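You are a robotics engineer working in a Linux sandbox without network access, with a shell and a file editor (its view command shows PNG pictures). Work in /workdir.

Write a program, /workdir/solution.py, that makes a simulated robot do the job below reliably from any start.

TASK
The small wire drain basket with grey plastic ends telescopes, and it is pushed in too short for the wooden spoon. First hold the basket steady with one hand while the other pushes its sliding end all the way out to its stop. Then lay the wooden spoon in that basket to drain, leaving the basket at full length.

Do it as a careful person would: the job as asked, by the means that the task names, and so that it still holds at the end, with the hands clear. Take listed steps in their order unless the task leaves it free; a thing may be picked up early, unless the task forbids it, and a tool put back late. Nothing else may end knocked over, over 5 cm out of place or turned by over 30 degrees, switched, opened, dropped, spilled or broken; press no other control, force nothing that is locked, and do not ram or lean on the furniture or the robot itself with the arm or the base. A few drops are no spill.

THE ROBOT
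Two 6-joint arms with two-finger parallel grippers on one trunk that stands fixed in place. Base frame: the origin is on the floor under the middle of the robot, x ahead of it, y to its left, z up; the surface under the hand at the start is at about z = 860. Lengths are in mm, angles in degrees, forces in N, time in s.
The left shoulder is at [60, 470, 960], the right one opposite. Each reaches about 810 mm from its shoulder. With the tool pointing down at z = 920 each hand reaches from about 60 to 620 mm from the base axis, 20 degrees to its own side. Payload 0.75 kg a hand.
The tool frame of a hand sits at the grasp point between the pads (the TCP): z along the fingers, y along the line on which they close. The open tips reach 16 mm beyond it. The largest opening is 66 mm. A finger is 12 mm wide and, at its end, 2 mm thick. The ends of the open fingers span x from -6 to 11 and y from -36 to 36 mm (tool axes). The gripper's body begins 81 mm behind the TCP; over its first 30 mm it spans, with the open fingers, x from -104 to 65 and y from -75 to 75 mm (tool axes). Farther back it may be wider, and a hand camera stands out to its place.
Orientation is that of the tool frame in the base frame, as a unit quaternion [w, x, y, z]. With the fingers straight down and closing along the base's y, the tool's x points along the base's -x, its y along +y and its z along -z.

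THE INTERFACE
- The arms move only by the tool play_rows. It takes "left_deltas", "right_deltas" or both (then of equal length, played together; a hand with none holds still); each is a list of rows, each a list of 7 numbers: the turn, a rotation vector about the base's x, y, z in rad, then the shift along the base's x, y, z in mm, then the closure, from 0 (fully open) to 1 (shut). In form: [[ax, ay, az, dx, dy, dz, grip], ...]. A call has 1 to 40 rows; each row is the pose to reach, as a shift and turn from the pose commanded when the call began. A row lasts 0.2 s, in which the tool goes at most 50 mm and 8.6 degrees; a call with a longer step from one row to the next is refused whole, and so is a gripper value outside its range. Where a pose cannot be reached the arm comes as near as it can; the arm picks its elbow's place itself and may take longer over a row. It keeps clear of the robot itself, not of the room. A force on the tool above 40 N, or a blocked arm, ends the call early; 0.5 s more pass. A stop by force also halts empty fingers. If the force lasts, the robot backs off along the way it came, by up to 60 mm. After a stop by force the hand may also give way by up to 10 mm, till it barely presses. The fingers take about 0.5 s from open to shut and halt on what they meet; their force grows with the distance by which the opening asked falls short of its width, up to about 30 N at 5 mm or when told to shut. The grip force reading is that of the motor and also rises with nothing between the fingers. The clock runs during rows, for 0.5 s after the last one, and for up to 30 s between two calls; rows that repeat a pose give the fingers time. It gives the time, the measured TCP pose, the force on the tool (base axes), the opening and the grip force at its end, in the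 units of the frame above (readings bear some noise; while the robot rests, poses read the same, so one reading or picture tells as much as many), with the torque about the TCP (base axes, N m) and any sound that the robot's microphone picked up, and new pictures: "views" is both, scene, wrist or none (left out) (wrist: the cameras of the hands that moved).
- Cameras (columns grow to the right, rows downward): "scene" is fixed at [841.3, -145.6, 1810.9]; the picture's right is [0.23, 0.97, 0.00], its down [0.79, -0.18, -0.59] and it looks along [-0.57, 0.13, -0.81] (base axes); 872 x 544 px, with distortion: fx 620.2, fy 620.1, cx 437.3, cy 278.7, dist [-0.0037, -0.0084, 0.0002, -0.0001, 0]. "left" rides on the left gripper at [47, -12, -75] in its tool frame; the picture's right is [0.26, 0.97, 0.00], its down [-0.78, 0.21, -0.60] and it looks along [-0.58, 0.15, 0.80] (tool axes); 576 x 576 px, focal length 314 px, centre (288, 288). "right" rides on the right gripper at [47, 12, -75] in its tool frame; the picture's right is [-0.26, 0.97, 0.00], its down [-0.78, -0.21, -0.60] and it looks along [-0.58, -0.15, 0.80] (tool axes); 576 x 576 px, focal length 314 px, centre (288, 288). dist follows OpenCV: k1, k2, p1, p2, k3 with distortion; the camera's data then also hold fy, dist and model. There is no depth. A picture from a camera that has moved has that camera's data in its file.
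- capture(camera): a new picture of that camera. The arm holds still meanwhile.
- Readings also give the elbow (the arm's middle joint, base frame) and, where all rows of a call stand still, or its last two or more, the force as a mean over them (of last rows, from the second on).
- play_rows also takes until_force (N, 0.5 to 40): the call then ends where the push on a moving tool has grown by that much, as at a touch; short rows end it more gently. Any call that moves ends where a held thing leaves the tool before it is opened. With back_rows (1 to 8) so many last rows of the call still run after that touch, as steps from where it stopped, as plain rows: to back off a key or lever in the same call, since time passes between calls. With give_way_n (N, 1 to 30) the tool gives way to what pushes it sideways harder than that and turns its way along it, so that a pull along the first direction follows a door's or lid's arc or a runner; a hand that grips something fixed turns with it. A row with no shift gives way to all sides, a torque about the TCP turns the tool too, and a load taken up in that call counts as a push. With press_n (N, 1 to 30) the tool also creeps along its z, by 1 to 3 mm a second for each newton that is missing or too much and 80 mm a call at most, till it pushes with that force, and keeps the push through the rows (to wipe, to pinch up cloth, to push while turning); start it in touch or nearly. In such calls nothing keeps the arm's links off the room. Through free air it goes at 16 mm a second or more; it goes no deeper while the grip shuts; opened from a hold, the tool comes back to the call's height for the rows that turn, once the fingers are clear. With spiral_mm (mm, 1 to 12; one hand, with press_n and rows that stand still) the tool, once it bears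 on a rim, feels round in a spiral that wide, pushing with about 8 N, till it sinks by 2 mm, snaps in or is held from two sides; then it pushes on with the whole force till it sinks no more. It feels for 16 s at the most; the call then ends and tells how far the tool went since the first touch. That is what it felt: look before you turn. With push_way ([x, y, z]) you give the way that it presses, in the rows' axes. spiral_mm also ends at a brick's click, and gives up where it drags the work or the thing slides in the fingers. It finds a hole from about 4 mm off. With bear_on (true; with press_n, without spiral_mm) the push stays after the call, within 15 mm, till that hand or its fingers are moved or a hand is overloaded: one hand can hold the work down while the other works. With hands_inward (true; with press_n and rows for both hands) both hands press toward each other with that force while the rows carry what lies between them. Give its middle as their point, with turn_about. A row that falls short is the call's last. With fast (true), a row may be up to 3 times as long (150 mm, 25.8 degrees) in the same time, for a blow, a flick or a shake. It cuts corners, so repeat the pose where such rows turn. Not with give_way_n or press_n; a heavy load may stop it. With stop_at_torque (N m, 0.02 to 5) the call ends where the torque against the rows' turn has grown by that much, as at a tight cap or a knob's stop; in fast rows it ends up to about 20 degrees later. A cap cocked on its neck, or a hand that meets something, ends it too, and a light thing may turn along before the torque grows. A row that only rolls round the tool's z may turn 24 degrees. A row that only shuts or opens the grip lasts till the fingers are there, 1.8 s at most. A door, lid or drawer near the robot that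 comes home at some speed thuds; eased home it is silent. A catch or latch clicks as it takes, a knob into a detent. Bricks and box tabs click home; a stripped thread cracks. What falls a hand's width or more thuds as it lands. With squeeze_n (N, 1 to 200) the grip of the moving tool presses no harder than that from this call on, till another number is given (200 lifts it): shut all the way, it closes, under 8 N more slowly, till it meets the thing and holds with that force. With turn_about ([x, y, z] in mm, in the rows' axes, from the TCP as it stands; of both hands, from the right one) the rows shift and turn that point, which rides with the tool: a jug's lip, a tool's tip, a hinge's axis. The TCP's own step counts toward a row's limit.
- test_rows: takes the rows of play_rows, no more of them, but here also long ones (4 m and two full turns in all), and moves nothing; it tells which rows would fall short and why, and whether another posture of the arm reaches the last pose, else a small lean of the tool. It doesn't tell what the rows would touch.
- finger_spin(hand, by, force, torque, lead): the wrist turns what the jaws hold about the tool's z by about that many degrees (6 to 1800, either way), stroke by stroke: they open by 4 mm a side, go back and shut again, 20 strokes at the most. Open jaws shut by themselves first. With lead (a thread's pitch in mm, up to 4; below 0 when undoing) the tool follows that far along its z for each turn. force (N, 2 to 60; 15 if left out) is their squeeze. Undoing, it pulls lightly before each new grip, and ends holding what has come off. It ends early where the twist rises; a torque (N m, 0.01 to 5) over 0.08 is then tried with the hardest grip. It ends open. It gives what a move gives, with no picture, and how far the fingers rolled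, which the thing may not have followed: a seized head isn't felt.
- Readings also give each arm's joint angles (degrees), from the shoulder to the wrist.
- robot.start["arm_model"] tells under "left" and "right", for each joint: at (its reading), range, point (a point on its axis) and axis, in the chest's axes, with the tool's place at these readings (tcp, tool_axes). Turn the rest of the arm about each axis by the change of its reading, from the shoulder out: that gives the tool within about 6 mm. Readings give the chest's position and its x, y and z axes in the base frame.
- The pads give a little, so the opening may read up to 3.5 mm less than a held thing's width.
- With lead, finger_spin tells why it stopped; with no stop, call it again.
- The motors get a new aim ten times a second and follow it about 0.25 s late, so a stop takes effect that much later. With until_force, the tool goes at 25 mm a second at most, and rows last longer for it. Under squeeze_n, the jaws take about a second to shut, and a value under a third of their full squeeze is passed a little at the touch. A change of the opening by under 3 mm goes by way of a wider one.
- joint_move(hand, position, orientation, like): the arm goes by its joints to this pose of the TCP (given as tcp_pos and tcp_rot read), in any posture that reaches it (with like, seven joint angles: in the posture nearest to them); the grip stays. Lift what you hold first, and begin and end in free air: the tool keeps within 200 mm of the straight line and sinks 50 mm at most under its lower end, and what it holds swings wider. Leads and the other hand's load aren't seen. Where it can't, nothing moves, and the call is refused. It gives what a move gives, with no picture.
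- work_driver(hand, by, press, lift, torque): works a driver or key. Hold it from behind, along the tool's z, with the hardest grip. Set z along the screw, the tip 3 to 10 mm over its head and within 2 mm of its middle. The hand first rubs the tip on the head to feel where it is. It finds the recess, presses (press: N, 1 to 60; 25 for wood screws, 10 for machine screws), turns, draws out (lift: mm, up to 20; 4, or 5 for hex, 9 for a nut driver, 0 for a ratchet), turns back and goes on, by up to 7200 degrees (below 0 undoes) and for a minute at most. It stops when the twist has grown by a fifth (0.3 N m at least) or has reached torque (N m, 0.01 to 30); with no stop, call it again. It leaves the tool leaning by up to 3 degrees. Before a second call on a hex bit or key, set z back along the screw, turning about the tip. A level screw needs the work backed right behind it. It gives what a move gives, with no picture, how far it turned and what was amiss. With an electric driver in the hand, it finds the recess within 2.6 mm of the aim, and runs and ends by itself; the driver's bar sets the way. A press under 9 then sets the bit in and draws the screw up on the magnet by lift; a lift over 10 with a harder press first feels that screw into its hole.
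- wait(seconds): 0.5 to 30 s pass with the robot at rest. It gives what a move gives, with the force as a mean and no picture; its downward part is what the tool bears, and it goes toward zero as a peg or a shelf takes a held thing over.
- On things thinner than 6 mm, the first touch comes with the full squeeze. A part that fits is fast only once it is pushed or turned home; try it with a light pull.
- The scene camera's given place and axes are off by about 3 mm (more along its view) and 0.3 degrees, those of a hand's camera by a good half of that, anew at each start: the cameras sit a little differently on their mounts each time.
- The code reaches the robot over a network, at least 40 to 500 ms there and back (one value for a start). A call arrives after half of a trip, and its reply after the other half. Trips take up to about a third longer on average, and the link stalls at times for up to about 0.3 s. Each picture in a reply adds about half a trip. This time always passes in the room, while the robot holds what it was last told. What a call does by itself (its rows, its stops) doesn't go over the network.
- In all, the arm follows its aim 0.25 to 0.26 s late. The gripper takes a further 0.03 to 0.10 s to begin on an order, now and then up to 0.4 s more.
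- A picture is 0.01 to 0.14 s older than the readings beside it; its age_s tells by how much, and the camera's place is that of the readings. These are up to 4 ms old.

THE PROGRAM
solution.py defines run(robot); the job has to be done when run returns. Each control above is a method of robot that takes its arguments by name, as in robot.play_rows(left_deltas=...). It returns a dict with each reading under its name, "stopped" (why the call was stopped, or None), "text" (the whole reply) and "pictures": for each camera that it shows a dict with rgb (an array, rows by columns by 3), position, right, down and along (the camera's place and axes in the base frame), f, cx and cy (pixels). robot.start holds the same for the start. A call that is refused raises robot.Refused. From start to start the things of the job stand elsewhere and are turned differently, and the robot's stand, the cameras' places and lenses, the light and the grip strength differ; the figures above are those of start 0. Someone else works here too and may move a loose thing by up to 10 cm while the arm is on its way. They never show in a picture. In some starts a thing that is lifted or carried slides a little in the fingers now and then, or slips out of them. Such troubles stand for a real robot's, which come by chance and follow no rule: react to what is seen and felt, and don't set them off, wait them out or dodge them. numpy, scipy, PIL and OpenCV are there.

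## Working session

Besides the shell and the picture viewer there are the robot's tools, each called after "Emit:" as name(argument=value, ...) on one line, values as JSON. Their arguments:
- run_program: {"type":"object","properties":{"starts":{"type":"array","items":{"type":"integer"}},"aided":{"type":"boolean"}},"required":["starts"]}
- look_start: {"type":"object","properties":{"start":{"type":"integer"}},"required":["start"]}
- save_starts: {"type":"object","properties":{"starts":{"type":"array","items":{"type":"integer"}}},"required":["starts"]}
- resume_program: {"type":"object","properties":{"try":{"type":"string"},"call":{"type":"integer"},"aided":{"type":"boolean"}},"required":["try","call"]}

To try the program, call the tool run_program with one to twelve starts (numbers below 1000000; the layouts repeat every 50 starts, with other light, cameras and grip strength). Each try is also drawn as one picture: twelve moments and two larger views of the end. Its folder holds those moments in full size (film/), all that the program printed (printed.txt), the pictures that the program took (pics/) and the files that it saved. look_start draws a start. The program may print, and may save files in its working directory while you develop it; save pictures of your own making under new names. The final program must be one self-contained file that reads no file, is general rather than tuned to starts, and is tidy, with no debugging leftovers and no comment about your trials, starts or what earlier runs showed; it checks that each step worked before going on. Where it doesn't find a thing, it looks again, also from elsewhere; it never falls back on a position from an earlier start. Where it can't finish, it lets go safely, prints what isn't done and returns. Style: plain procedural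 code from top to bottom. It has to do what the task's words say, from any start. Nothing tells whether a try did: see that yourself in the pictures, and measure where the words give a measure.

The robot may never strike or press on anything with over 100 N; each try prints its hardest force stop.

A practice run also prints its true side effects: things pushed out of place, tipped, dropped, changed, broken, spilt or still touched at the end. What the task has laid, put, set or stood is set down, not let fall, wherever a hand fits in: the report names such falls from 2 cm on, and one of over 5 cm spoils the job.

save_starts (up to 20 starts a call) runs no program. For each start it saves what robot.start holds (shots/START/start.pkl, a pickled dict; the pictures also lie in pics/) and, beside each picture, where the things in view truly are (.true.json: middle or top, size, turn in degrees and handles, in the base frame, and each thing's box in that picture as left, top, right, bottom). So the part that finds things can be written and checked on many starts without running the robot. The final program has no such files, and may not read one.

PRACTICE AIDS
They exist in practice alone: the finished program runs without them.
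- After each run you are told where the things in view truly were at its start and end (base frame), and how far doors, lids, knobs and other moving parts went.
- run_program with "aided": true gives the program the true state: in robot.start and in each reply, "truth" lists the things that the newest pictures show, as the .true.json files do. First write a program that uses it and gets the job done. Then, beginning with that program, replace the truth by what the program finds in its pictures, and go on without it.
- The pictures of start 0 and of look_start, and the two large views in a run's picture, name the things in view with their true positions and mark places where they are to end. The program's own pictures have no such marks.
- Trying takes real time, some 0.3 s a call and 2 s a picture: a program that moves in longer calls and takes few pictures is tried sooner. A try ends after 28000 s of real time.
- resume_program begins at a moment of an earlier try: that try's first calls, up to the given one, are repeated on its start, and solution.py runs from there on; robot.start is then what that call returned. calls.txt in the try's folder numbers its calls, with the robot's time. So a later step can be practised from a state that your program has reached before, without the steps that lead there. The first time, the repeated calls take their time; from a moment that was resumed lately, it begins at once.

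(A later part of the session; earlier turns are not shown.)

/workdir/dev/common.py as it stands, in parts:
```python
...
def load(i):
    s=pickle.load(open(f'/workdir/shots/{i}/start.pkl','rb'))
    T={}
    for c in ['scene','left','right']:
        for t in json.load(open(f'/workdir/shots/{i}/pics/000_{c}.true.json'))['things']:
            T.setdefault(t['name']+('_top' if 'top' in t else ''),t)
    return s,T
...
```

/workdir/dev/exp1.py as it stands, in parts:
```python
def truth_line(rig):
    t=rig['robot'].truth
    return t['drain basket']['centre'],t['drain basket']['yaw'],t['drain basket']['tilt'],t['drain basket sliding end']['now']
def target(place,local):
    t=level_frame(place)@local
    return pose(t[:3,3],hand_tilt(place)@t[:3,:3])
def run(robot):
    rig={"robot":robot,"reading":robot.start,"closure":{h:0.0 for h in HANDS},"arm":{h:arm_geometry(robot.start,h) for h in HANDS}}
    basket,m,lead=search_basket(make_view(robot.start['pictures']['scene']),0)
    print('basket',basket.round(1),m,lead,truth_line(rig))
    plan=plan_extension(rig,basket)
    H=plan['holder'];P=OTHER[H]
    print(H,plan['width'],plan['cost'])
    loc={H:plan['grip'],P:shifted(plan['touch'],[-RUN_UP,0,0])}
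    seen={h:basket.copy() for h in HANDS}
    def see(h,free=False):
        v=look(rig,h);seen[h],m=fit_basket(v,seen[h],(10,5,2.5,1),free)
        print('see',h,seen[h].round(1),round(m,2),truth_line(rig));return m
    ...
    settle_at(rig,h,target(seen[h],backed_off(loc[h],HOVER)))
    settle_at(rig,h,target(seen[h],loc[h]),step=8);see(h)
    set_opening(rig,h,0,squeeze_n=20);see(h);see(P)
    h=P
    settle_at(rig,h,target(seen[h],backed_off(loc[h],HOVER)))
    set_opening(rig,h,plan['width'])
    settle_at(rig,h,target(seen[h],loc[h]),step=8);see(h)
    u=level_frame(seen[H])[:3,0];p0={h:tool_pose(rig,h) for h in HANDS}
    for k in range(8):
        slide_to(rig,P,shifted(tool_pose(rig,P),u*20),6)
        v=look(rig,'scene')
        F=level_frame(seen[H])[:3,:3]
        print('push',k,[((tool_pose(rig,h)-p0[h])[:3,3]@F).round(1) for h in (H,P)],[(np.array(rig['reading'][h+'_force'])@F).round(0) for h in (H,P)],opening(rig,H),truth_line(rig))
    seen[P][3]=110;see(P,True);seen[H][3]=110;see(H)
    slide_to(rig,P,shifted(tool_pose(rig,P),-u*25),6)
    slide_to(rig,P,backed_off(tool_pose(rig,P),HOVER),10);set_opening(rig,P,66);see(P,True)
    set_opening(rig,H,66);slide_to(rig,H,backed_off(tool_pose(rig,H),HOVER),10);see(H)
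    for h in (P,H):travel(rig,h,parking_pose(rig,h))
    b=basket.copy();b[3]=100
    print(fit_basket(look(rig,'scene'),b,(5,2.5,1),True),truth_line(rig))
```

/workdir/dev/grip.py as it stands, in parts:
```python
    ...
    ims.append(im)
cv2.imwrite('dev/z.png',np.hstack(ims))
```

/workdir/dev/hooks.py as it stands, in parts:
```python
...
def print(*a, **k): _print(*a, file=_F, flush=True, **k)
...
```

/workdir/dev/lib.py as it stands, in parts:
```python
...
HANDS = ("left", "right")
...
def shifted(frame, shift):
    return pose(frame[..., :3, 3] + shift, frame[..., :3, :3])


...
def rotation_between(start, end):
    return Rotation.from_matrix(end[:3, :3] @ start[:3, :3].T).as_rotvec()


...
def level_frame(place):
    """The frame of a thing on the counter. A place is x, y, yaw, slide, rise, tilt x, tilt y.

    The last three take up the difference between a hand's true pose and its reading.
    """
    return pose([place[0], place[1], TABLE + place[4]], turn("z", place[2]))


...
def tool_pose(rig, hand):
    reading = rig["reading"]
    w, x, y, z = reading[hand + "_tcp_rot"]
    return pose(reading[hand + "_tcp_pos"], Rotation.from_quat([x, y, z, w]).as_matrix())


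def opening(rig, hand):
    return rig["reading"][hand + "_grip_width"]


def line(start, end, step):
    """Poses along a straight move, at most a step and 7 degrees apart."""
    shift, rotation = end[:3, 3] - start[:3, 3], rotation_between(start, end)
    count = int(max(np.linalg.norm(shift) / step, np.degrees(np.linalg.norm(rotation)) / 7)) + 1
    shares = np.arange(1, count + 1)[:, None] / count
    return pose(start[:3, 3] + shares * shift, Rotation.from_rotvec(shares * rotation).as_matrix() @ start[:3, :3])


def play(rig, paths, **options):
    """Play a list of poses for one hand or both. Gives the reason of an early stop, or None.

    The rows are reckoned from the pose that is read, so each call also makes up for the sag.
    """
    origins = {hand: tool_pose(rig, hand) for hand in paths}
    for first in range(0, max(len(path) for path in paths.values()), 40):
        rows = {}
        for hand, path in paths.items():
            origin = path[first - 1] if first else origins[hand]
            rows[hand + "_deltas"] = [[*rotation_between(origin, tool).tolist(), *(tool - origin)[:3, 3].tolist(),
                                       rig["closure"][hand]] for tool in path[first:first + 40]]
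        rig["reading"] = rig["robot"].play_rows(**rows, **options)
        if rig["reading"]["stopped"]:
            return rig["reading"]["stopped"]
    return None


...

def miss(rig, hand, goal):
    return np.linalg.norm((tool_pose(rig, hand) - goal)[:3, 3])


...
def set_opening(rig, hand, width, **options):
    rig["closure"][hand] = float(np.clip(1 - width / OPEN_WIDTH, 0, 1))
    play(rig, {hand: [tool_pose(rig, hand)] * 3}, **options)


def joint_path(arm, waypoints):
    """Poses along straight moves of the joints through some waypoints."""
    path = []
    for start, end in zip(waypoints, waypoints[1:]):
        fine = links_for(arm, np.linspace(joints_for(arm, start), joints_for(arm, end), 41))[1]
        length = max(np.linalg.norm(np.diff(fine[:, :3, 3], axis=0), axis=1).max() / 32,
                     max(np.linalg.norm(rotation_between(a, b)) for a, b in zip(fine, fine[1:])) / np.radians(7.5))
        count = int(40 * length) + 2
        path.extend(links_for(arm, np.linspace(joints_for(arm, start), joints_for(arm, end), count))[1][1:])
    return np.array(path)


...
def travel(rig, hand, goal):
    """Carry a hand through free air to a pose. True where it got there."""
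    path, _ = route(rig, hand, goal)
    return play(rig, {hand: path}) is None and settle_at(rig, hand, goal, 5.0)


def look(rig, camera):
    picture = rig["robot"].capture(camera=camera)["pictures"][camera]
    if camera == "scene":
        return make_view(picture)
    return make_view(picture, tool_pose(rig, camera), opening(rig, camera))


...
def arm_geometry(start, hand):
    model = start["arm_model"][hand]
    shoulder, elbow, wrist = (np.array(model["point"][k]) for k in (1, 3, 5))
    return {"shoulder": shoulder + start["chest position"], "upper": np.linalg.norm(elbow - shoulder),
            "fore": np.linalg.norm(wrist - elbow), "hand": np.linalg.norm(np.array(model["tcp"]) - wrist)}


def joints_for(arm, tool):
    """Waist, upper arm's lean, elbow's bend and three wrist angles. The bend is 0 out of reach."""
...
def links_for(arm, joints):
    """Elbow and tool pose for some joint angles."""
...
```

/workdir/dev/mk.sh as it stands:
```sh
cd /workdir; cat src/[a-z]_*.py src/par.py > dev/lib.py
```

Emit:
run_program(starts=[11,12])

```text
start 11: the program ran to its end; ended at 111 s after 94 calls; force stops 0; side effects: none; picture: runs/005_start11/film.png
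truly, at the start (base frame, mm): drain basket middle [526.0, 93.0, 900.0], turned 83.0 degrees; drain basket sliding end middle [539.0, 191.0, 894.0], slid to -0.0 (shut 0.0, open 110.0); wooden spoon middle [336.0, 8.0, 869.0], turned -86.0 degrees; drain basket top [532.0, 135.0, 871.0], turned 83.0 degrees; slice of bread middle [630.0, 516.0, 873.0]; bread plate middle [630.0, 515.0, 870.0], turned 180.0 degrees; dishcloth middle [584.0, 681.0, 863.0]; small plate middle [597.0, -350.0, 876.0], turned -160.0 degrees; small plate middle [598.0, -350.0, 870.0], turned 180.0 degrees
truly, at the end (base frame, mm): drain basket middle [526.0, 93.0, 900.0], turned 83.0 degrees; drain basket sliding end middle [539.0, 191.0, 894.0], slid to -0.0 (shut 0.0, open 110.0); wooden spoon middle [336.0, 8.0, 869.0], turned -86.0 degrees; drain basket top [532.0, 135.0, 871.0], turned 83.0 degrees; small plate middle [597.0, -350.0, 876.0], turned -160.0 degrees; small plate middle [598.0, -350.0, 870.0], turned 180.0 degrees; slice of bread middle [630.0, 516.0, 873.0]; bread plate middle [630.0, 515.0, 870.0], turned 180.0 degrees; dishcloth middle [584.0, 681.0, 863.0]
truly, parts that move: drain basket sliding end slides from 0 (shut) to 110 (open) mm: -0 at the start, -0 to -0 on the way, -0 at the end; toaster lever slides from 0 (shut) to 76 (open) mm: -0 at the start, -0 to -0 on the way, -0 at the end; cutlery drawer slides from 0 (shut) to 420 (open) mm: 0 at the start, 0 to 0 on the way, 0 at the end

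start 12: the program ran to its end; ended at 110 s after 94 calls; force stops 0; side effects: none; picture: runs/005_start12/film.png
truly, at the start (base frame, mm): drain basket middle [489.0, 176.0, 900.0], turned 84.0 degrees; drain basket sliding end middle [499.0, 274.0, 894.0], slid to -0.0 (shut 0.0, open 110.0); wooden spoon middle [326.0, -64.0, 869.0], turned -90.0 degrees; drain basket top [494.0, 218.0, 871.0], turned 84.0 degrees; small plate middle [597.0, -350.0, 876.0], turned -160.0 degrees; small plate middle [598.0, -350.0, 870.0], turned 180.0 degrees
truly, at the end (base frame, mm): drain basket middle [489.0, 176.0, 900.0], turned 84.0 degrees; drain basket sliding end middle [499.0, 274.0, 894.0], slid to -0.0 (shut 0.0, open 110.0); wooden spoon middle [326.0, -64.0, 869.0], turned -90.0 degrees; drain basket top [494.0, 218.0, 871.0], turned 84.0 degrees; small plate middle [597.0, -350.0, 876.0], turned -160.0 degrees; small plate middle [598.0, -350.0, 870.0], turned 180.0 degrees; slice of bread middle [630.0, 516.0, 873.0]; bread plate middle [630.0, 515.0, 870.0], turned 180.0 degrees; dishcloth middle [584.0, 681.0, 863.0]
truly, parts that move: drain basket sliding end slides from 0 (shut) to 110 (open) mm: -0 at the start, -0 to -0 on the way, -0 at the end; toaster browning dial turns from 0 (shut) to 250 (open) degrees: 100 at the start, 100 to 100 on the way, 100 at the end; toaster cancel button slides from 0 (shut) to 2 (open) mm: -0 at the start, -0 to -0 on the way, -0 at the end; toaster lever slides from 0 (shut) to 76 (open) mm: -0 at the start, -0 to -0 on the way, -0 at the end; cutlery drawer slides from 0 (shut) to 420 (open) mm: 0 at the start, 0 to 0 on the way, 0 at the end
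```

```bash
cd /workdir; cat > dev/an2.py <<'E'
import sys; sys.path.insert(0,'dev')
from common import *
from lib import *
np.set_printoptions(suppress=True,linewidth=200,precision=2)
img=np.full((4*220,6*280,3),255,np.uint8)
for a,st in enumerate((11,12)):
    D=pickle.load(open(f'runs/005_start{st}/D.pkl','rb'))
    for b,h in enumerate(HANDS):
        d=[e for e in D if e[0]==h]
        Q=np.array([e[1] for e in d]);R=np.array([e[2] for e in d]);E=R-Q;dR=np.r_[np.zeros((1,6)),np.diff(R,axis=0)]
        for j in range(6):
            o=np.array([j*280+140,(a*2+b)*220+110])
            cv2.line(img,(o[0]-130,o[1]),(o[0]+130,o[1]),(200,200,200));cv2.line(img,(o[0],o[1]-100),(o[0],o[1]+100),(200,200,200))
            for y in(-2,-1,1,2):cv2.line(img,(o[0]-4,o[1]+y*45),(o[0]+4,o[1]+y*45),0)
            for k in range(len(d)):
                cv2.circle(img,(int(o[0]+np.clip(dR[k,j],-5,5)*25),int(o[1]-E[k,j]*45)),3,[(255,0,0),(0,160,0),(0,0,255)][k//15],1 if d[k][5] else -1)
            cv2.putText(img,f'{st}{h[0]} j{j}',(o[0]-130,o[1]-90),0,.5,0)
        print(st,h,'up',np.array([np.median(E[dR[:,j]>.3,j]) for j in range(6)]),'down',np.array([np.median(E[dR[:,j]<-.3,j]) for j in range(6)]))
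cv2.imwrite('dev/z.png',img)
E
python3 dev/an2.py
```

```text
11 left up [-0.13  0.39  0.   -0.2  -0.15 -0.25] down [0.15 2.58 0.7  0.02 0.37 0.28]
11 right up [-0.14  0.39  0.13 -0.17 -0.02 -0.15] down [0.17 2.54 0.83 0.18 0.44 0.08]
12 left up [-0.16  0.24  0.18 -0.13 -0.29 -0.32] down [0.17 2.6  0.79 0.24 0.4  0.13]
12 right up [-0.25  0.14  0.09 -0.21 -0.24 -0.23] down [0.1  2.53 0.81 0.16 0.38 0.12]
```

View /workdir/dev/z.png

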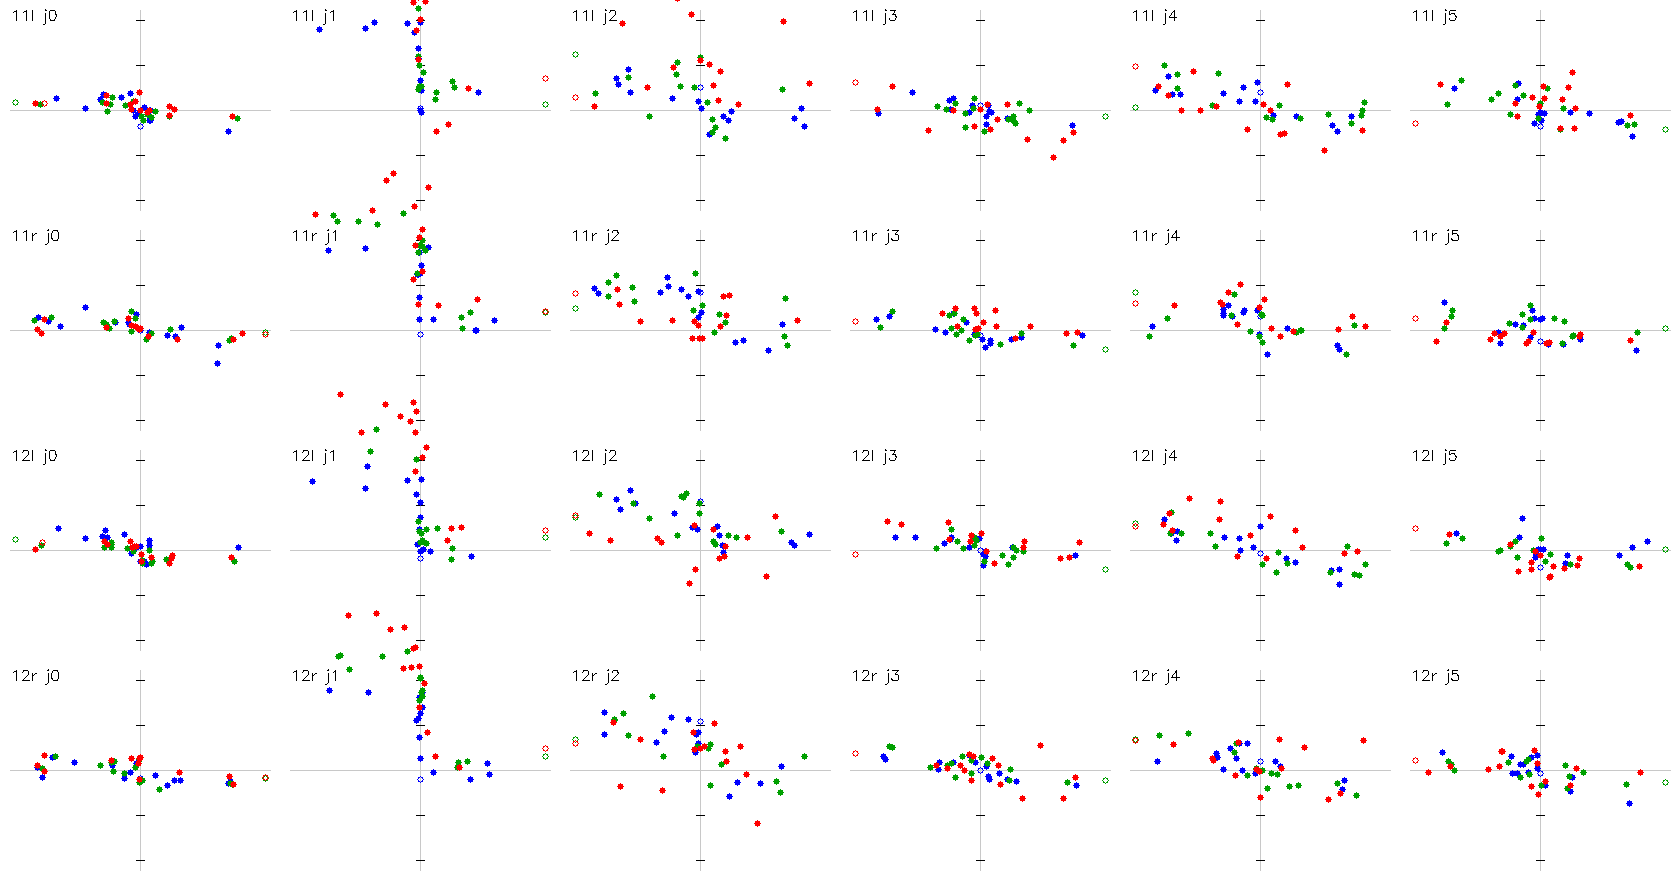

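```bash
cd /workdir; cat > dev/an3.py <<'E'
import sys; sys.path.insert(0,'dev')
from common import *
from lib import *
np.set_printoptions(suppress=True,linewidth=200,precision=3)
for st in (11,12):
    D=pickle.load(open(f'runs/005_start{st}/D.pkl','rb'));s,T=load(st)
    for h in HANDS:
        arm=arm_geometry(s,h);d=[e for e in D if e[0]==h];X=[];Y=[]
        for _,q,r,F,M,_ in d:
            t=links_for(arm,r)[1];tau=[]
            for j in range(6):
                t2=links_for(arm,r+np.eye(6)[j]*.01)[1]
                tau.append((np.dot((t2-t)[:3,3],F)/1000+np.dot(rotation_between(t,t2),M))/np.radians(.01))
            w=t[:3,3]-100*t[:3,2]-arm['shoulder'];el=links_for(arm,r)[0]-arm['shoulder']
            X.append(np.r_[tau,np.hypot(*w[:2]),np.hypot(*w[:2])-np.hypot(*el[:2])]);Y.append(r-q)
        X=np.array(X);Y=np.array(Y);dR=np.r_[np.zeros((1,6)),np.diff([e[2] for e in d],axis=0)]
        for j in (0,1,2,4):
            A=np.c_[X[:,j],X[:,6 if j==1 else 7]/1000] if j in(1,2) else np.c_[X[:,j],np.ones(len(X))]
            c=np.linalg.lstsq(A,Y[:,j],rcond=None)[0]
            lev=X[:,6 if j==1 else 7]/1000
            f=lambda m:(np.median(X[m,j]/lev[m]).round(2),np.std(X[m,j]/lev[m]).round(2))
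            print(st,h,j,c,'rms',np.std(A@c-Y[:,j]).round(2),'tau/lever up',*f(dR[:,j]>.3),'down',*f(dR[:,j]<-.3))
E
python3 dev/an3.py
```

```text
11 left 0 [0.089 0.004] rms 0.19 tau/lever up 0.49 2.08 down 1.11 1.83
11 left 1 [0.13  2.308] rms 0.93 tau/lever up 0.84 3.32 down 0.37 3.37
11 left 2 [0.077 1.418] rms 0.62 tau/lever up -10.4 5.57 down 10.85 5.54
11 left 4 [0.047 0.126] rms 0.41 tau/lever up -3.23 7.83 down 2.61 7.94
11 right 0 [0.093 0.026] rms 0.21 tau/lever up -0.77 1.64 down 1.09 1.53
11 right 1 [0.22  2.478] rms 0.72 tau/lever up -2.6 5.06 down 8.2 3.34
11 right 2 [0.077 1.144] rms 0.39 tau/lever up -7.25 5.39 down 9.07 3.25
11 right 4 [0.079 0.208] rms 0.32 tau/lever up 0.12 7.08 down 0.84 6.08
12 left 0 [-0.014  0.015] rms 0.21 tau/lever up 0.39 1.87 down 0.31 1.8
12 left 1 [0.222 2.135] rms 0.97 tau/lever up 0.39 3.33 down 0.28 3.7
12 left 2 [0.08 1.2 ] rms 0.42 tau/lever up -10.49 5.56 down 11.54 4.18
12 left 4 [0.043 0.137] rms 0.44 tau/lever up -2.06 8.05 down 1.92 7.63
12 right 0 [ 0.184 -0.045] rms 0.17 tau/lever up -0.9 1.92 down 1.0 1.31
12 right 1 [0.198 2.872] rms 0.83 tau/lever up -5.24 3.79 down 6.88 4.87
12 right 2 [0.09  1.432] rms 0.49 tau/lever up -11.77 4.92 down 9.48 6.37
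12 right 4 [0.054 0.165] rms 0.38 tau/lever up -1.87 7.15 down -0.09 6.74
```

```bash
cd /workdir; python3 - <<'E'
s=open('src/c_move.py').read()
a=s.index('def play(');b=s.index('def miss(')
s=s[:a]+'''def command_for(arm, joints, senses):
    """The pose to command so that joints which trail by their friction come to rest at these angles.

    A sense is 1 for a joint that last turned up its scale and -1 for one that turned down it.
    The shoulder's friction grows with the arm's reach.
    """
    tool = links_for(arm, joints)[1]
    reach = np.linalg.norm((tool[..., :3, 3] - 100 * tool[..., :3, 2] - arm["shoulder"])[..., :2], axis=-1)
    slack = np.array([0.12, 0.0, 0.3, 0.12, 0.2, 0.12]) + np.multiply.outer(reach, [0, 0.002, 0, 0, 0, 0])
    sag = np.array([0.0, 0.0, 0.45, 0.0, 0.1, 0.0]) + np.multiply.outer(reach, [0, 0.0028, 0, 0, 0, 0])
    return links_for(arm, joints - sag + slack * senses)[1]


def send(rig, hand, origin, commands, **options):
    rows = [[*rotation_between(origin, tool).tolist(), *(tool - origin)[:3, 3].tolist(), rig["closure"][hand]]
            for tool in commands]
    rig["reading"] = rig["robot"].play_rows(**{hand + "_deltas": rows}, **options)
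    return rig["reading"]["stopped"]


def play(rig, hand, path, **options):
    """Take a hand along some poses, reckoned from where it is read. Gives the reason of an early stop, or None."""
    arm, senses = rig["arm"][hand], rig["senses"][hand]
    joints = joints_for(arm, np.array([tool_pose(rig, hand), *path]))
    commands = [command_for(arm, joints[0], senses)]
    for last, wanted in zip(joints, joints[1:]):
        turning = (wanted - last) * senses < -0.04
        senses[turning] *= -1
        if turning[1]:
            commands.extend(line(commands[-1], command_for(arm, last, senses), 45))
        commands.extend(line(commands[-1], command_for(arm, wanted, senses), 45))
    for first in range(0, len(commands) - 1, 40):
        stopped = send(rig, hand, commands[first], commands[first + 1:first + 41], **options)
        if stopped:
            return stopped
    return None


def slide_to(rig, hand, goal, step=15.0, **options):
    return play(rig, hand, line(tool_pose(rig, hand), goal, step), **options)


'''+s[b:]
s=s.replace("play(rig, {hand: [tool_pose(rig, hand)] * 3}, **options)","send(rig, hand, np.eye(4), [np.eye(4)] * 2, **options)").replace("play(rig, {hand: path})","play(rig, hand, path)")
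s=s.replace("at most a step and 7 degrees apart","at most a step and 8 degrees apart").replace("np.degrees(np.linalg.norm(rotation)) / 7)","np.degrees(np.linalg.norm(rotation)) / 8)").replace("np.radians(7.5)","np.radians(6.5)")
open('src/c_move.py','w').write(s)
s=open('dev/exp1.py').read()
s=s.replace('"closure":','"senses":{h:np.ones(6) for h in HANDS},"closure":')
a=s.index("    for k in range(8):");b=s.index("    seen[P][3]=110;see(P,True)")
s=s[:a]+'''    u=level_frame(seen[P])[:3,0];t0=target(seen[P],loc[P])
    for k,d in enumerate((40,80,115,122,129,136,143)):
        slide_to(rig,P,shifted(t0,u*d),6)
        v=look(rig,'scene')
        F=level_frame(seen[H])[:3,:3]
        print('push',d,[((tool_pose(rig,h)-p0[h])[:3,3]@F).round(1) for h in (H,P)],[(np.array(rig['reading'][h+'_force'])@F).round(0) for h in (H,P)],opening(rig,H),truth_line(rig))
'''+s[b:]
s=s.replace("seen[P][3]=110;see(P,True)","seen[P][3]=110;see(P)").replace("see(P,True)","see(P)")
open('dev/exp1.py','w').write(s)
E
sh dev/mk.sh; cat dev/lib.py dev/exp1.py dev/hooks.py > solution.py
cat > dev/sum.sh <<'E'
for d in "$@"; do echo "== $d"; cat $d/printed.txt | tail -5; grep -v '^  \[' $d/debug.txt | sed 's/array//g; s/\.0,/,/g; s/  */ /g' | cut -c1-150; done
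E
```

```text
(no output)
```

Emit:
run_program(starts=[2,5,22], aided=true)

```text
start 2: the program crashed; ended at 0 s after 0 calls; force stops 0; side effects: none; picture: runs/006_start2/film.png
truly, at the start (base frame, mm): drain basket middle [421.0, 67.0, 900.0], turned 2.0 degrees; drain basket sliding end middle [520.0, 70.0, 894.0], slid to -0.0 (shut 0.0, open 110.0); wooden spoon middle [295.0, -188.0, 869.0], turned -90.0 degrees; drain basket top [463.0, 68.0, 871.0], turned 2.0 degrees; toaster cancel button middle [605.0, -100.0, 898.0], slid to -0.0 (shut 0.0, open 2.0); toaster browning dial middle [601.0, -160.0, 898.0], turned to 100.0 degrees (shut 0.0, open 250.0); slice of bread middle [580.0, 366.0, 873.0]; bread plate middle [580.0, 365.0, 870.0], turned 180.0 degrees
truly, at the end (base frame, mm): drain basket middle [421.0, 67.0, 900.0], turned 2.0 degrees; drain basket sliding end middle [520.0, 70.0, 894.0], slid to -0.0 (shut 0.0, open 110.0); wooden spoon middle [295.0, -188.0, 869.0], turned -90.0 degrees; drain basket top [463.0, 68.0, 871.0], turned 2.0 degrees; toaster cancel button middle [605.0, -100.0, 898.0], slid to -0.0 (shut 0.0, open 2.0); toaster browning dial middle [601.0, -160.0, 898.0], turned to 100.0 degrees (shut 0.0, open 250.0); slice of bread middle [580.0, 366.0, 873.0]; bread plate middle [580.0, 365.0, 870.0], turned 180.0 degrees
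truly, parts that move: drain basket sliding end slides from 0 (shut) to 110 (open) mm: -0 at the start, -0 to -0 on the way, -0 at the end; toaster cancel button slides from 0 (shut) to 2 (open) mm: -0 at the start, -0 to -0 on the way, -0 at the end; toaster browning dial turns from 0 (shut) to 250 (open) degrees: 100 at the start, 100 to 100 on the way, 100 at the end
Traceback (most recent call last):
  File "solution.py", line 696, in run
    try: _run(spy)
         ~~~~^^^^^
  File "solution.py", line 629, in run
    H=plan['holder'];P=OTHER[H]
      ~~~~^^^^^^^^^^
TypeError: 'NoneType' object is not subscriptable

start 5: the program ran to its end; ended at 86 s after 51 calls; force stops 0; side effects: none; picture: runs/006_start5/film.png
truly, at the start (base frame, mm): drain basket middle [506.0, 232.0, 900.0], turned -106.0 degrees; drain basket sliding end middle [479.0, 137.0, 894.0], slid to -0.0 (shut 0.0, open 110.0); wooden spoon middle [303.0, 7.0, 869.0], turned -105.0 degrees; drain basket top [495.0, 191.0, 871.0], turned -106.0 degrees; small plate middle [597.0, -350.0, 876.0], turned -160.0 degrees; small plate middle [598.0, -350.0, 870.0], turned 180.0 degrees; toaster cancel button middle [655.0, 50.0, 898.0], slid to -0.0 (shut 0.0, open 2.0)
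truly, at the end (base frame, mm): drain basket middle [505.0, 230.0, 900.0], turned -107.0 degrees; drain basket sliding end middle [444.0, 29.0, 894.0], slid to 110.0 (shut 0.0, open 110.0); wooden spoon middle [303.0, 7.0, 869.0], turned -105.0 degrees; drain basket top [492.0, 189.0, 871.0], turned -107.0 degrees; small plate middle [597.0, -350.0, 876.0], turned -160.0 degrees; small plate middle [598.0, -350.0, 870.0], turned 180.0 degrees; slice of bread middle [630.0, 516.0, 873.0]; bread plate middle [630.0, 515.0, 870.0], turned 180.0 degrees; dishcloth middle [584.0, 681.0, 863.0]
truly, parts that move: drain basket sliding end slides from 0 (shut) to 110 (open) mm: -0 at the start, -0 to 110 on the way, 110 at the end; toaster cancel button slides from 0 (shut) to 2 (open) mm: -0 at the start, -0 to -0 on the way, -0 at the end; toaster browning dial turns from 0 (shut) to 250 (open) degrees: 100 at the start, 100 to 100 on the way, 100 at the end; toaster lever slides from 0 (shut) to 76 (open) mm: -0 at the start, -0 to -0 on the way, -0 at the end; tea drawer slides from 0 (shut) to 420 (open) mm: 0 at the start, 0 to 0 on the way, 0 at the end

start 22: the program ran to its end; ended at 91 s after 48 calls; force stops 0; side effects: none; picture: runs/006_start22/film.png
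truly, at the start (base frame, mm): drain basket middle [501.0, 263.0, 900.0], turned 17.0 degrees; drain basket sliding end middle [596.0, 292.0, 894.0], slid to -0.0 (shut 0.0, open 110.0); wooden spoon middle [291.0, -115.0, 869.0], turned -85.0 degrees; drain basket top [542.0, 275.0, 871.0], turned 17.0 degrees; small plate middle [597.0, -350.0, 876.0], turned -160.0 degrees; small plate middle [598.0, -350.0, 870.0], turned 180.0 degrees
truly, at the end (base frame, mm): drain basket middle [505.0, 260.0, 900.0], turned 17.0 degrees; drain basket sliding end middle [706.0, 319.0, 894.0], slid to 110.0 (shut 0.0, open 110.0); wooden spoon middle [291.0, -115.0, 869.0], turned -85.0 degrees; drain basket top [546.0, 272.0, 871.0], turned 17.0 degrees; small plate middle [597.0, -350.0, 876.0], turned -160.0 degrees; small plate middle [598.0, -350.0, 870.0], turned 180.0 degrees; slice of bread middle [630.0, 516.0, 873.0]; bread plate middle [630.0, 515.0, 870.0], turned 180.0 degrees; dishcloth middle [584.0, 681.0, 863.0]
truly, parts that move: drain basket sliding end slides from 0 (shut) to 110 (open) mm: -0 at the start, -0.1 to 110 on the way, 110 at the end; toaster browning dial turns from 0 (shut) to 250 (open) degrees: 100 at the start, 100 to 100 on the way, 100 at the end; toaster cancel button slides from 0 (shut) to 2 (open) mm: -0 at the start, -0 to -0 on the way, -0 at the end; tea drawer slides from 0 (shut) to 420 (open) mm: 0 at the start, 0 to 0 on the way, 0 at the end; toaster lever slides from 0 (shut) to 76 (open) mm: -0 at the start, -0 to -0 on the way, -0 at the end
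```

```bash
cd /workdir; ls; ls src dev runs; cat src/a_head.py src/par.py src/b_see.py
```

```text
dev
pics
runs
shots
solution.py
src
start0
dev:
D.pkl
an2.py
an3.py
blue.py
common.py
exp1.py
exp2.py
fit0.py
grip.py
hooks.py
kin.py
lib.py
m0.png
m1.png
m2.png
mk.sh
model.py
mont.py
montage.py
rect.py
rect2.py
sum.sh
t_p5.py
t_plan.py
t_scene.py
tab.py
z.png
zoom.py

runs:
003_start0
004_start6
005_start11
005_start12
006_start2
006_start22
006_start5

src:
a_head.py
b_see.py
c_move.py
d_plan.py
par.py
"""Extend the telescoping drain basket with two hands, then lay the wooden spoon in it.

Lengths are in mm. Poses are 4 x 4 matrices. The basket's own frame has u along the rods
toward the sliding end, v across them and z up from the counter.
"""
import itertools

import cv2
import numpy as np
from scipy.spatial.transform import Rotation

TABLE = 860.0
TRAVEL = 110.0
RIM = 81.0
FLOOR = 11.0
FIXED_WALL, FIXED_EDGE = -85.0, -121.0
SLIDING_WALL, SLIDING_EDGE = 171.0, 198.0
SLIDING_COLLAR, FIXED_COLLAR = -27.0, 113.0
OPEN_WIDTH = 66.0
TIP = 16.0
HOVER = 75.0
RUN_UP = 20.0
HANDS = ("left", "right")
OTHER = {"left": "right", "right": "left"}
DOWN = np.diag([-1.0, 1.0, -1.0])
CORNERS = np.array(list(itertools.product((0, 1), repeat=3)))


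# ---------------------------------------------------------------- geometry

def turn(axis, degrees):
    """Rotation matrices about one of the axes x, y and z."""
    return Rotation.from_rotvec(np.multiply.outer(np.radians(degrees), np.eye(3)["xyz".index(axis)])).as_matrix()


def pose(position, rotation):
    position, rotation = np.asarray(position, float), np.asarray(rotation, float)
    out = np.zeros(np.broadcast_shapes(position.shape[:-1], rotation.shape[:-2]) + (4, 4))
    out[..., :3, :3], out[..., :3, 3], out[..., 3, 3] = rotation, position, 1.0
    return out


def shifted(frame, shift):
    return pose(frame[..., :3, 3] + shift, frame[..., :3, :3])


def apply(frame, points):
    return np.asarray(points, float) @ np.swapaxes(frame[..., :3, :3], -1, -2) + frame[..., None, :3, 3]


def wrap(degrees):
    return (degrees + 180.0) % 360.0 - 180.0


def rotation_between(start, end):
    return Rotation.from_matrix(end[:3, :3] @ start[:3, :3].T).as_rotvec()


PAR=dict(th=3.5,hw=94,wt=6,band=63,foot=11,fw=81,pitch=19,bar=4,post=79,pw=93,pz=9,cw=7.5,cb0=0,cb=13,cbw=76,cv0=80,cv1=93,cz0=16,cz1=78,rv=86,rz=70,rdz=15,rb=6.5,rp=17.5,rr=3.2,lc=1.7,lr=-0.1)
# ---------------------------------------------------------------- pictures

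def finger_corners(width, side):
    """Corners of one finger's hull in the tool frame."""
    rings = ((TIP, -6, 8, 3), (-25, -18, 20, 17), (-55, -27, 28, 27), (-80, -20, 20, 28))
    return np.array([[x, side * (width / 2 + y), z] for z, x0, x1, thick in rings for x in (x0, x1) for y in (0, thick)])


def make_view(picture, tool=None, width=OPEN_WIDTH):
    """An undistorted picture with its camera, its colour ratios and a mask of usable pixels.

    The ratio of blue to red hardly depends on shading: against the counter the plastic is
    bluer and the wood far redder. For a hand camera, tool is that hand's pose.
    """
    rgb = np.asarray(picture["rgb"], np.float32)
    lens = np.array([picture["f"], picture.get("fy", picture["f"]), picture["cx"] - 0.5, picture["cy"] - 0.5])
    if picture.get("dist") is not None:
        matrix = np.array([[lens[0], 0, lens[2]], [0, lens[1], lens[3]], [0, 0, 1]])
        rgb = cv2.undistort(rgb, matrix, np.asarray(picture["dist"], float))
    if tool is not None:
        rgb = cv2.resize(rgb, None, fx=0.5, fy=0.5, interpolation=cv2.INTER_AREA)
        lens = np.r_[lens[:2] / 2, lens[2:] / 2 - 0.25]
    rgb = cv2.GaussianBlur(rgb, (0, 0), 0.6)
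    log = np.log(rgb + 8)
    axes = Rotation.from_matrix(np.array([picture["right"], picture["down"], picture["along"]]).T).as_matrix()
    view = {"camera": pose(picture["position"], axes), "lens": lens, "tool": tool,
            "blue": log[..., 2] - log[..., 0], "red": log[..., 0] - log[..., 1], "light": rgb.max(2)}
    hidden = np.zeros(rgb.shape[:2], np.uint8)
    if tool is not None:
        for side in (-1, 1):
            outline = project(view, apply(tool, finger_corners(width, side)))
            cv2.fillConvexPoly(hidden, cv2.convexHull(outline.astype(np.int32)), 1)
        hidden = cv2.dilate(hidden, np.ones((7, 7), np.uint8))
    view["usable"] = ((hidden == 0) & (view["light"] > 20)).astype(np.float32)
    bright = (view["usable"] > 0) & (view["light"] >= np.percentile(view["light"], 60))
    for name in ("blue", "red"):
        view[name] = view[name] - np.median(view[name][bright])
    return view


def project(view, points):
    local = (points - view["camera"][:3, 3]) @ view["camera"][:3, :3]
    return local[..., :2] / np.maximum(local[..., 2:], 3.0) * view["lens"][:2] + view["lens"][2:]


def sample(view, image, points):
    pixels = project(view, points).astype(np.float32)
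    return cv2.remap(image, pixels[..., 0], pixels[..., 1], cv2.INTER_LINEAR)


def cropped(view, points):
    """The part of a view around some points, or None where they are out of sight."""
    size = view["blue"].shape[::-1]
    pixels = project(view, points)
    low, high = np.clip(pixels.min(0), 0, size).astype(int), np.clip(pixels.max(0), 0, size).astype(int)
    if (high - low).min() < 30:
        return None
    part = {name: view[name][low[1]:high[1], low[0]:high[0]] for name in ("blue", "red", "light", "usable")}
    return {**view, **part, "lens": view["lens"] - np.r_[0, 0, low]}


def band_pass(image, usable, blur):
    def smooth(sigma):
        return cv2.GaussianBlur(image * usable, (0, 0), sigma) / (cv2.GaussianBlur(usable, (0, 0), sigma) + 1e-3)
    return smooth(blur) - smooth(4 * blur + 3)


# ---------------------------------------------------------------- finding the basket

def basket_boxes(slide):
    """The basket as boxes (u0, u1, v0, v1, z0, z1), each with its blueness."""
    rows = []

    def add(blueness, u0, u1, v0, v1, z0, z1, pieces=1):
        cuts = np.linspace(v0, v1, pieces + 1)
        rows.extend((blueness, u0, u1, a, b, z0, z1) for a, b in zip(cuts, cuts[1:]))

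    for wall, edge in ((FIXED_WALL, FIXED_EDGE), (SLIDING_WALL + slide, SLIDING_EDGE + slide)):
        back = wall + PAR['wt'] * np.sign(edge - wall)
        add(1, wall, edge, -PAR['hw'], PAR['hw'], RIM - PAR['th'], RIM, 4)
        add(1, wall, back, -PAR['pw'], PAR['pw'], PAR['band'], RIM - PAR['th'], 4)
        add(1, wall, back, -PAR['fw'], PAR['fw'], 0, PAR['foot'], 4)
        for bar in (np.arange(8) - 3.5) * PAR['pitch']:
            add(1, wall, back, bar - PAR['bar'], bar + PAR['bar'], PAR['foot'], PAR['band'])
        for side in (-1, 1):
            add(1, wall, back, side * PAR['post'], side * PAR['pw'], PAR['pz'], PAR['band'])
    h = PAR['cw']
    for collar in (SLIDING_COLLAR + slide, FIXED_COLLAR):
        add(PAR['lc'], collar - h, collar + h, -PAR['cbw'], PAR['cbw'], PAR['cb0'], PAR['cb'], 4)
        for side in (-1, 1):
            add(PAR['lc'], collar - h, collar + h, side * PAR['cv0'], side * PAR['cv1'], PAR['cz0'], PAR['cz1'])
    rods = [(k % 2, (k - 4) * PAR['rp'], PAR['rb']) for k in range(9)]
    rods += [(k % 2, side * PAR['rv'], PAR['rz'] - k * PAR['rdz']) for k in range(4) for side in (-1, 1)]
    spans = ((FIXED_WALL, SLIDING_COLLAR + slide - h, (0,)), (SLIDING_COLLAR + slide + h, FIXED_COLLAR - h, (0, 1)),
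             (FIXED_COLLAR + h, SLIDING_WALL + slide, (1,)))
    r = PAR['rr']
    for start, end, halves in spans:
        for half, v, z in rods:
            if half in halves:
                add(PAR['lr'], start, end, v - r, v + r, z - r, z + r)
    rows = np.array(rows)
    return rows[:, 0], np.sort(rows[:, 1:].reshape(-1, 3, 2), axis=2)


def level_frame(place):
    """The frame of a thing on the counter. A place is x, y, yaw, slide, rise, tilt x, tilt y.

    The last three take up the difference between a hand's true pose and its reading.
    """
    return pose([place[0], place[1], TABLE + place[4]], turn("z", place[2]))


def hand_tilt(place):
    return Rotation.from_rotvec([place[5], place[6], 0.0], degrees=True).as_matrix()


def seen_frame(view, place):
    """The frame of a thing as it appears to a camera that is taken to be where it is read."""
    if view["tool"] is None:
        return level_frame(place)
    pivot, tilt = view["tool"][:3, 3], hand_tilt(place)
    return pose(pivot - tilt @ pivot, tilt) @ level_frame(place)


def draw_basket(view, place, model):
    blueness, boxes = model
    frame = seen_frame(view, place)
    eye = apply(np.linalg.inv(frame), view["camera"][None, :3, 3])[0]
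    gap = np.abs(np.clip(eye, boxes[..., 0], boxes[..., 1]) - eye)
    order = np.lexsort((-gap[:, 1] - gap[:, 2], -np.round(gap[:, 0], 1)))
    corners = apply(frame, np.stack([boxes[:, k, CORNERS[:, k]] for k in range(3)], -1))
    pixels = project(view, corners)
    size = view["blue"].shape[::-1]
    ahead = ((corners - view["camera"][:3, 3]) @ view["camera"][:3, 2]).min(1) > 3
    shown = ahead & (pixels.max(1) > 0).all(1) & (pixels.min(1) < size).all(1)
    fine = np.round((pixels * 3 + 1) * 16).astype(np.int32)
    image = np.full((size[1] * 3, size[0] * 3), 50, np.uint8)
    for i in order[shown[order]]:
        cv2.fillConvexPoly(image, cv2.convexHull(fine[i]), int(50 + 100 * blueness[i]), cv2.LINE_8, 4)
    return (cv2.resize(image, size, interpolation=cv2.INTER_AREA).astype(np.float32) - 50) / 100


def fit_basket(view, place, blurs, free_slide=False):
    """Adjust a place until the drawn basket matches the picture. Gives the place and the match, up to 1."""
    place = np.array(place, float)
    outline = [[u, v, z] for u in (FIXED_EDGE - 35, SLIDING_EDGE + place[3] + 35) for v in (-125, 125) for z in (0, RIM)]
    part = cropped(view, apply(level_frame(place), outline)) if view["tool"] is None else view
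    if part is None:
        return place, 0.0
    free = [0, 1, 2] + [3] * free_slide + [4, 5, 6] * (view["tool"] is not None)
    stiffness = np.array([0, 0, 0, 0, 1 / 12, 1 / 5, 1 / 5])[free] ** 2
    usable = part["usable"] * (part["red"] < 0.25)
    picture = np.clip(part["blue"], -0.1, 0.3)
    middle = apply(level_frame(place), [[40 + place[3] / 2, 0, 40]])[0]
    pixel = np.linalg.norm(middle - view["camera"][:3, 3]) / view["lens"][0]
    match = 0.0
    for blur in blurs:
        wanted = band_pass(picture, usable, blur)
        steps = max(0.5 * blur, 0.8) * pixel * np.array([1, 1, 0.5, 1, 1.5, 0.35, 0.35])
        for _ in range(8):
            model = basket_boxes(place[3])
            drawn = band_pass(draw_basket(part, place, model), usable, blur)
            near = usable * (cv2.GaussianBlur(np.abs(drawn), (0, 0), 2 * blur) > 0.02)
            if near.sum() < 500:
                return place, 0.0
            match = (near * wanted * drawn).sum() / np.sqrt((near * wanted ** 2).sum() * (near * drawn ** 2).sum() + 1e-9)
            gain = max((near * wanted * drawn).sum() / (near * drawn ** 2).sum(), 0.06)
            residual = wanted - gain * drawn
            weight = (near / (1 + (residual / 0.03) ** 2)).ravel()
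            slopes = []
            for k in free:
                ends = [place + sign * steps[k] * np.eye(7)[k] for sign in (1, -1)]
                pair = [draw_basket(part, end, basket_boxes(end[3]) if k == 3 else model) for end in ends]
                slopes.append(gain * band_pass(pair[0] - pair[1], usable, blur).ravel() / 2)
            slopes = np.array(slopes)
            normal = (slopes * weight) @ slopes.T
            prior = 0.001 * np.trace(normal) / len(free) * pixel ** 2 * blur ** 2 * stiffness
            normal += np.diag(prior * steps[free] ** 2 + 0.002 * np.trace(normal) / len(free) + 1e-9)
            change = np.linalg.solve(normal, slopes @ (weight * residual.ravel()) - prior * steps[free] * place[free])
            change *= min(1.4, 4 / max(np.abs(change).max(), 1e-6))
            place[free] += change * steps[free]
            place[3] = np.clip(place[3], -5, TRAVEL + 8)
            if np.abs(change).max() < 0.2:
                break
    return place, float(match)


def end_for_end(place):
    """The place of the same outline with the two ends exchanged."""
    reach = FIXED_WALL + SLIDING_WALL + place[3]
    x, y, _ = level_frame(place)[:3, 3] + reach * level_frame(place)[:3, 0]
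    return np.r_[x, y, wrap(place[2] + 180), place[3:]]


def basket_guesses(view, slide, centre, radius, yaws, count):
    """Places where four parallel blue bars, the two rims and the two collars, show best."""
    cell = 4.0
    ticks = np.arange(-radius - 240, radius + 240, cell)
    along, across = np.meshgrid(ticks, ticks)
    picture = np.clip(view["blue"], -0.03, 0.22) * view["usable"]
    bars = ((RIM, 7, ((FIXED_WALL + FIXED_EDGE) / 2, (SLIDING_WALL + SLIDING_EDGE) / 2 + slide)),
            (FLOOR, 5, (SLIDING_COLLAR + slide, FIXED_COLLAR)))
    found = []
    for yaw in yaws:
        frame = pose([centre[0], centre[1], TABLE], turn("z", yaw))
        score = np.zeros(along.shape)
        for z, width, offsets in bars:
            plan = sample(view, picture, apply(frame, np.stack([along, across, np.full_like(along, z)], -1)))
            bar = cv2.blur(plan, (width, 41))
            ridge = np.sqrt(np.clip(bar - (np.roll(bar, width, 1) + np.roll(bar, -width, 1)) / 2, 0, 0.12))
            score += sum(np.roll(ridge, -round(u / cell), 1) for u in offsets)
        score[np.hypot(along, across) > radius] = 0
        for _ in range(3):
            i = np.unravel_index(score.argmax(), score.shape)
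            x, y, _ = apply(frame, [[along[i], across[i], 0]])[0]
            found.append((score[i], np.array([x, y, yaw, slide, 0, 0, 0])))
            score[np.hypot(along - along[i], across - across[i]) < 40] = 0
    guesses = []
    for _, place in sorted(found, key=lambda item: -item[0]):
        if all(np.hypot(*(place - other)[:2]) > 35 or abs(wrap(place[2] - other[2])) > 15 for other in guesses):
            guesses.append(place)
    return guesses[:count]


def search_basket(view, slide):
    """Find the basket anywhere on the counter. Gives its place, the match, and the lead over the reversed fit."""
    guesses = basket_guesses(view, slide, (450, 50), 450, np.arange(0, 180, 5.0), 4)
    rough, _ = max((fit_basket(view, guess, (5, 2.5)) for guess in guesses), key=lambda fit: fit[1])
    fits = sorted((fit_basket(view, guess, (2.5, 1)) for guess in (rough, end_for_end(rough))), key=lambda fit: -fit[1])
    return fits[0][0], fits[0][1], fits[0][1] - fits[1][1]
```

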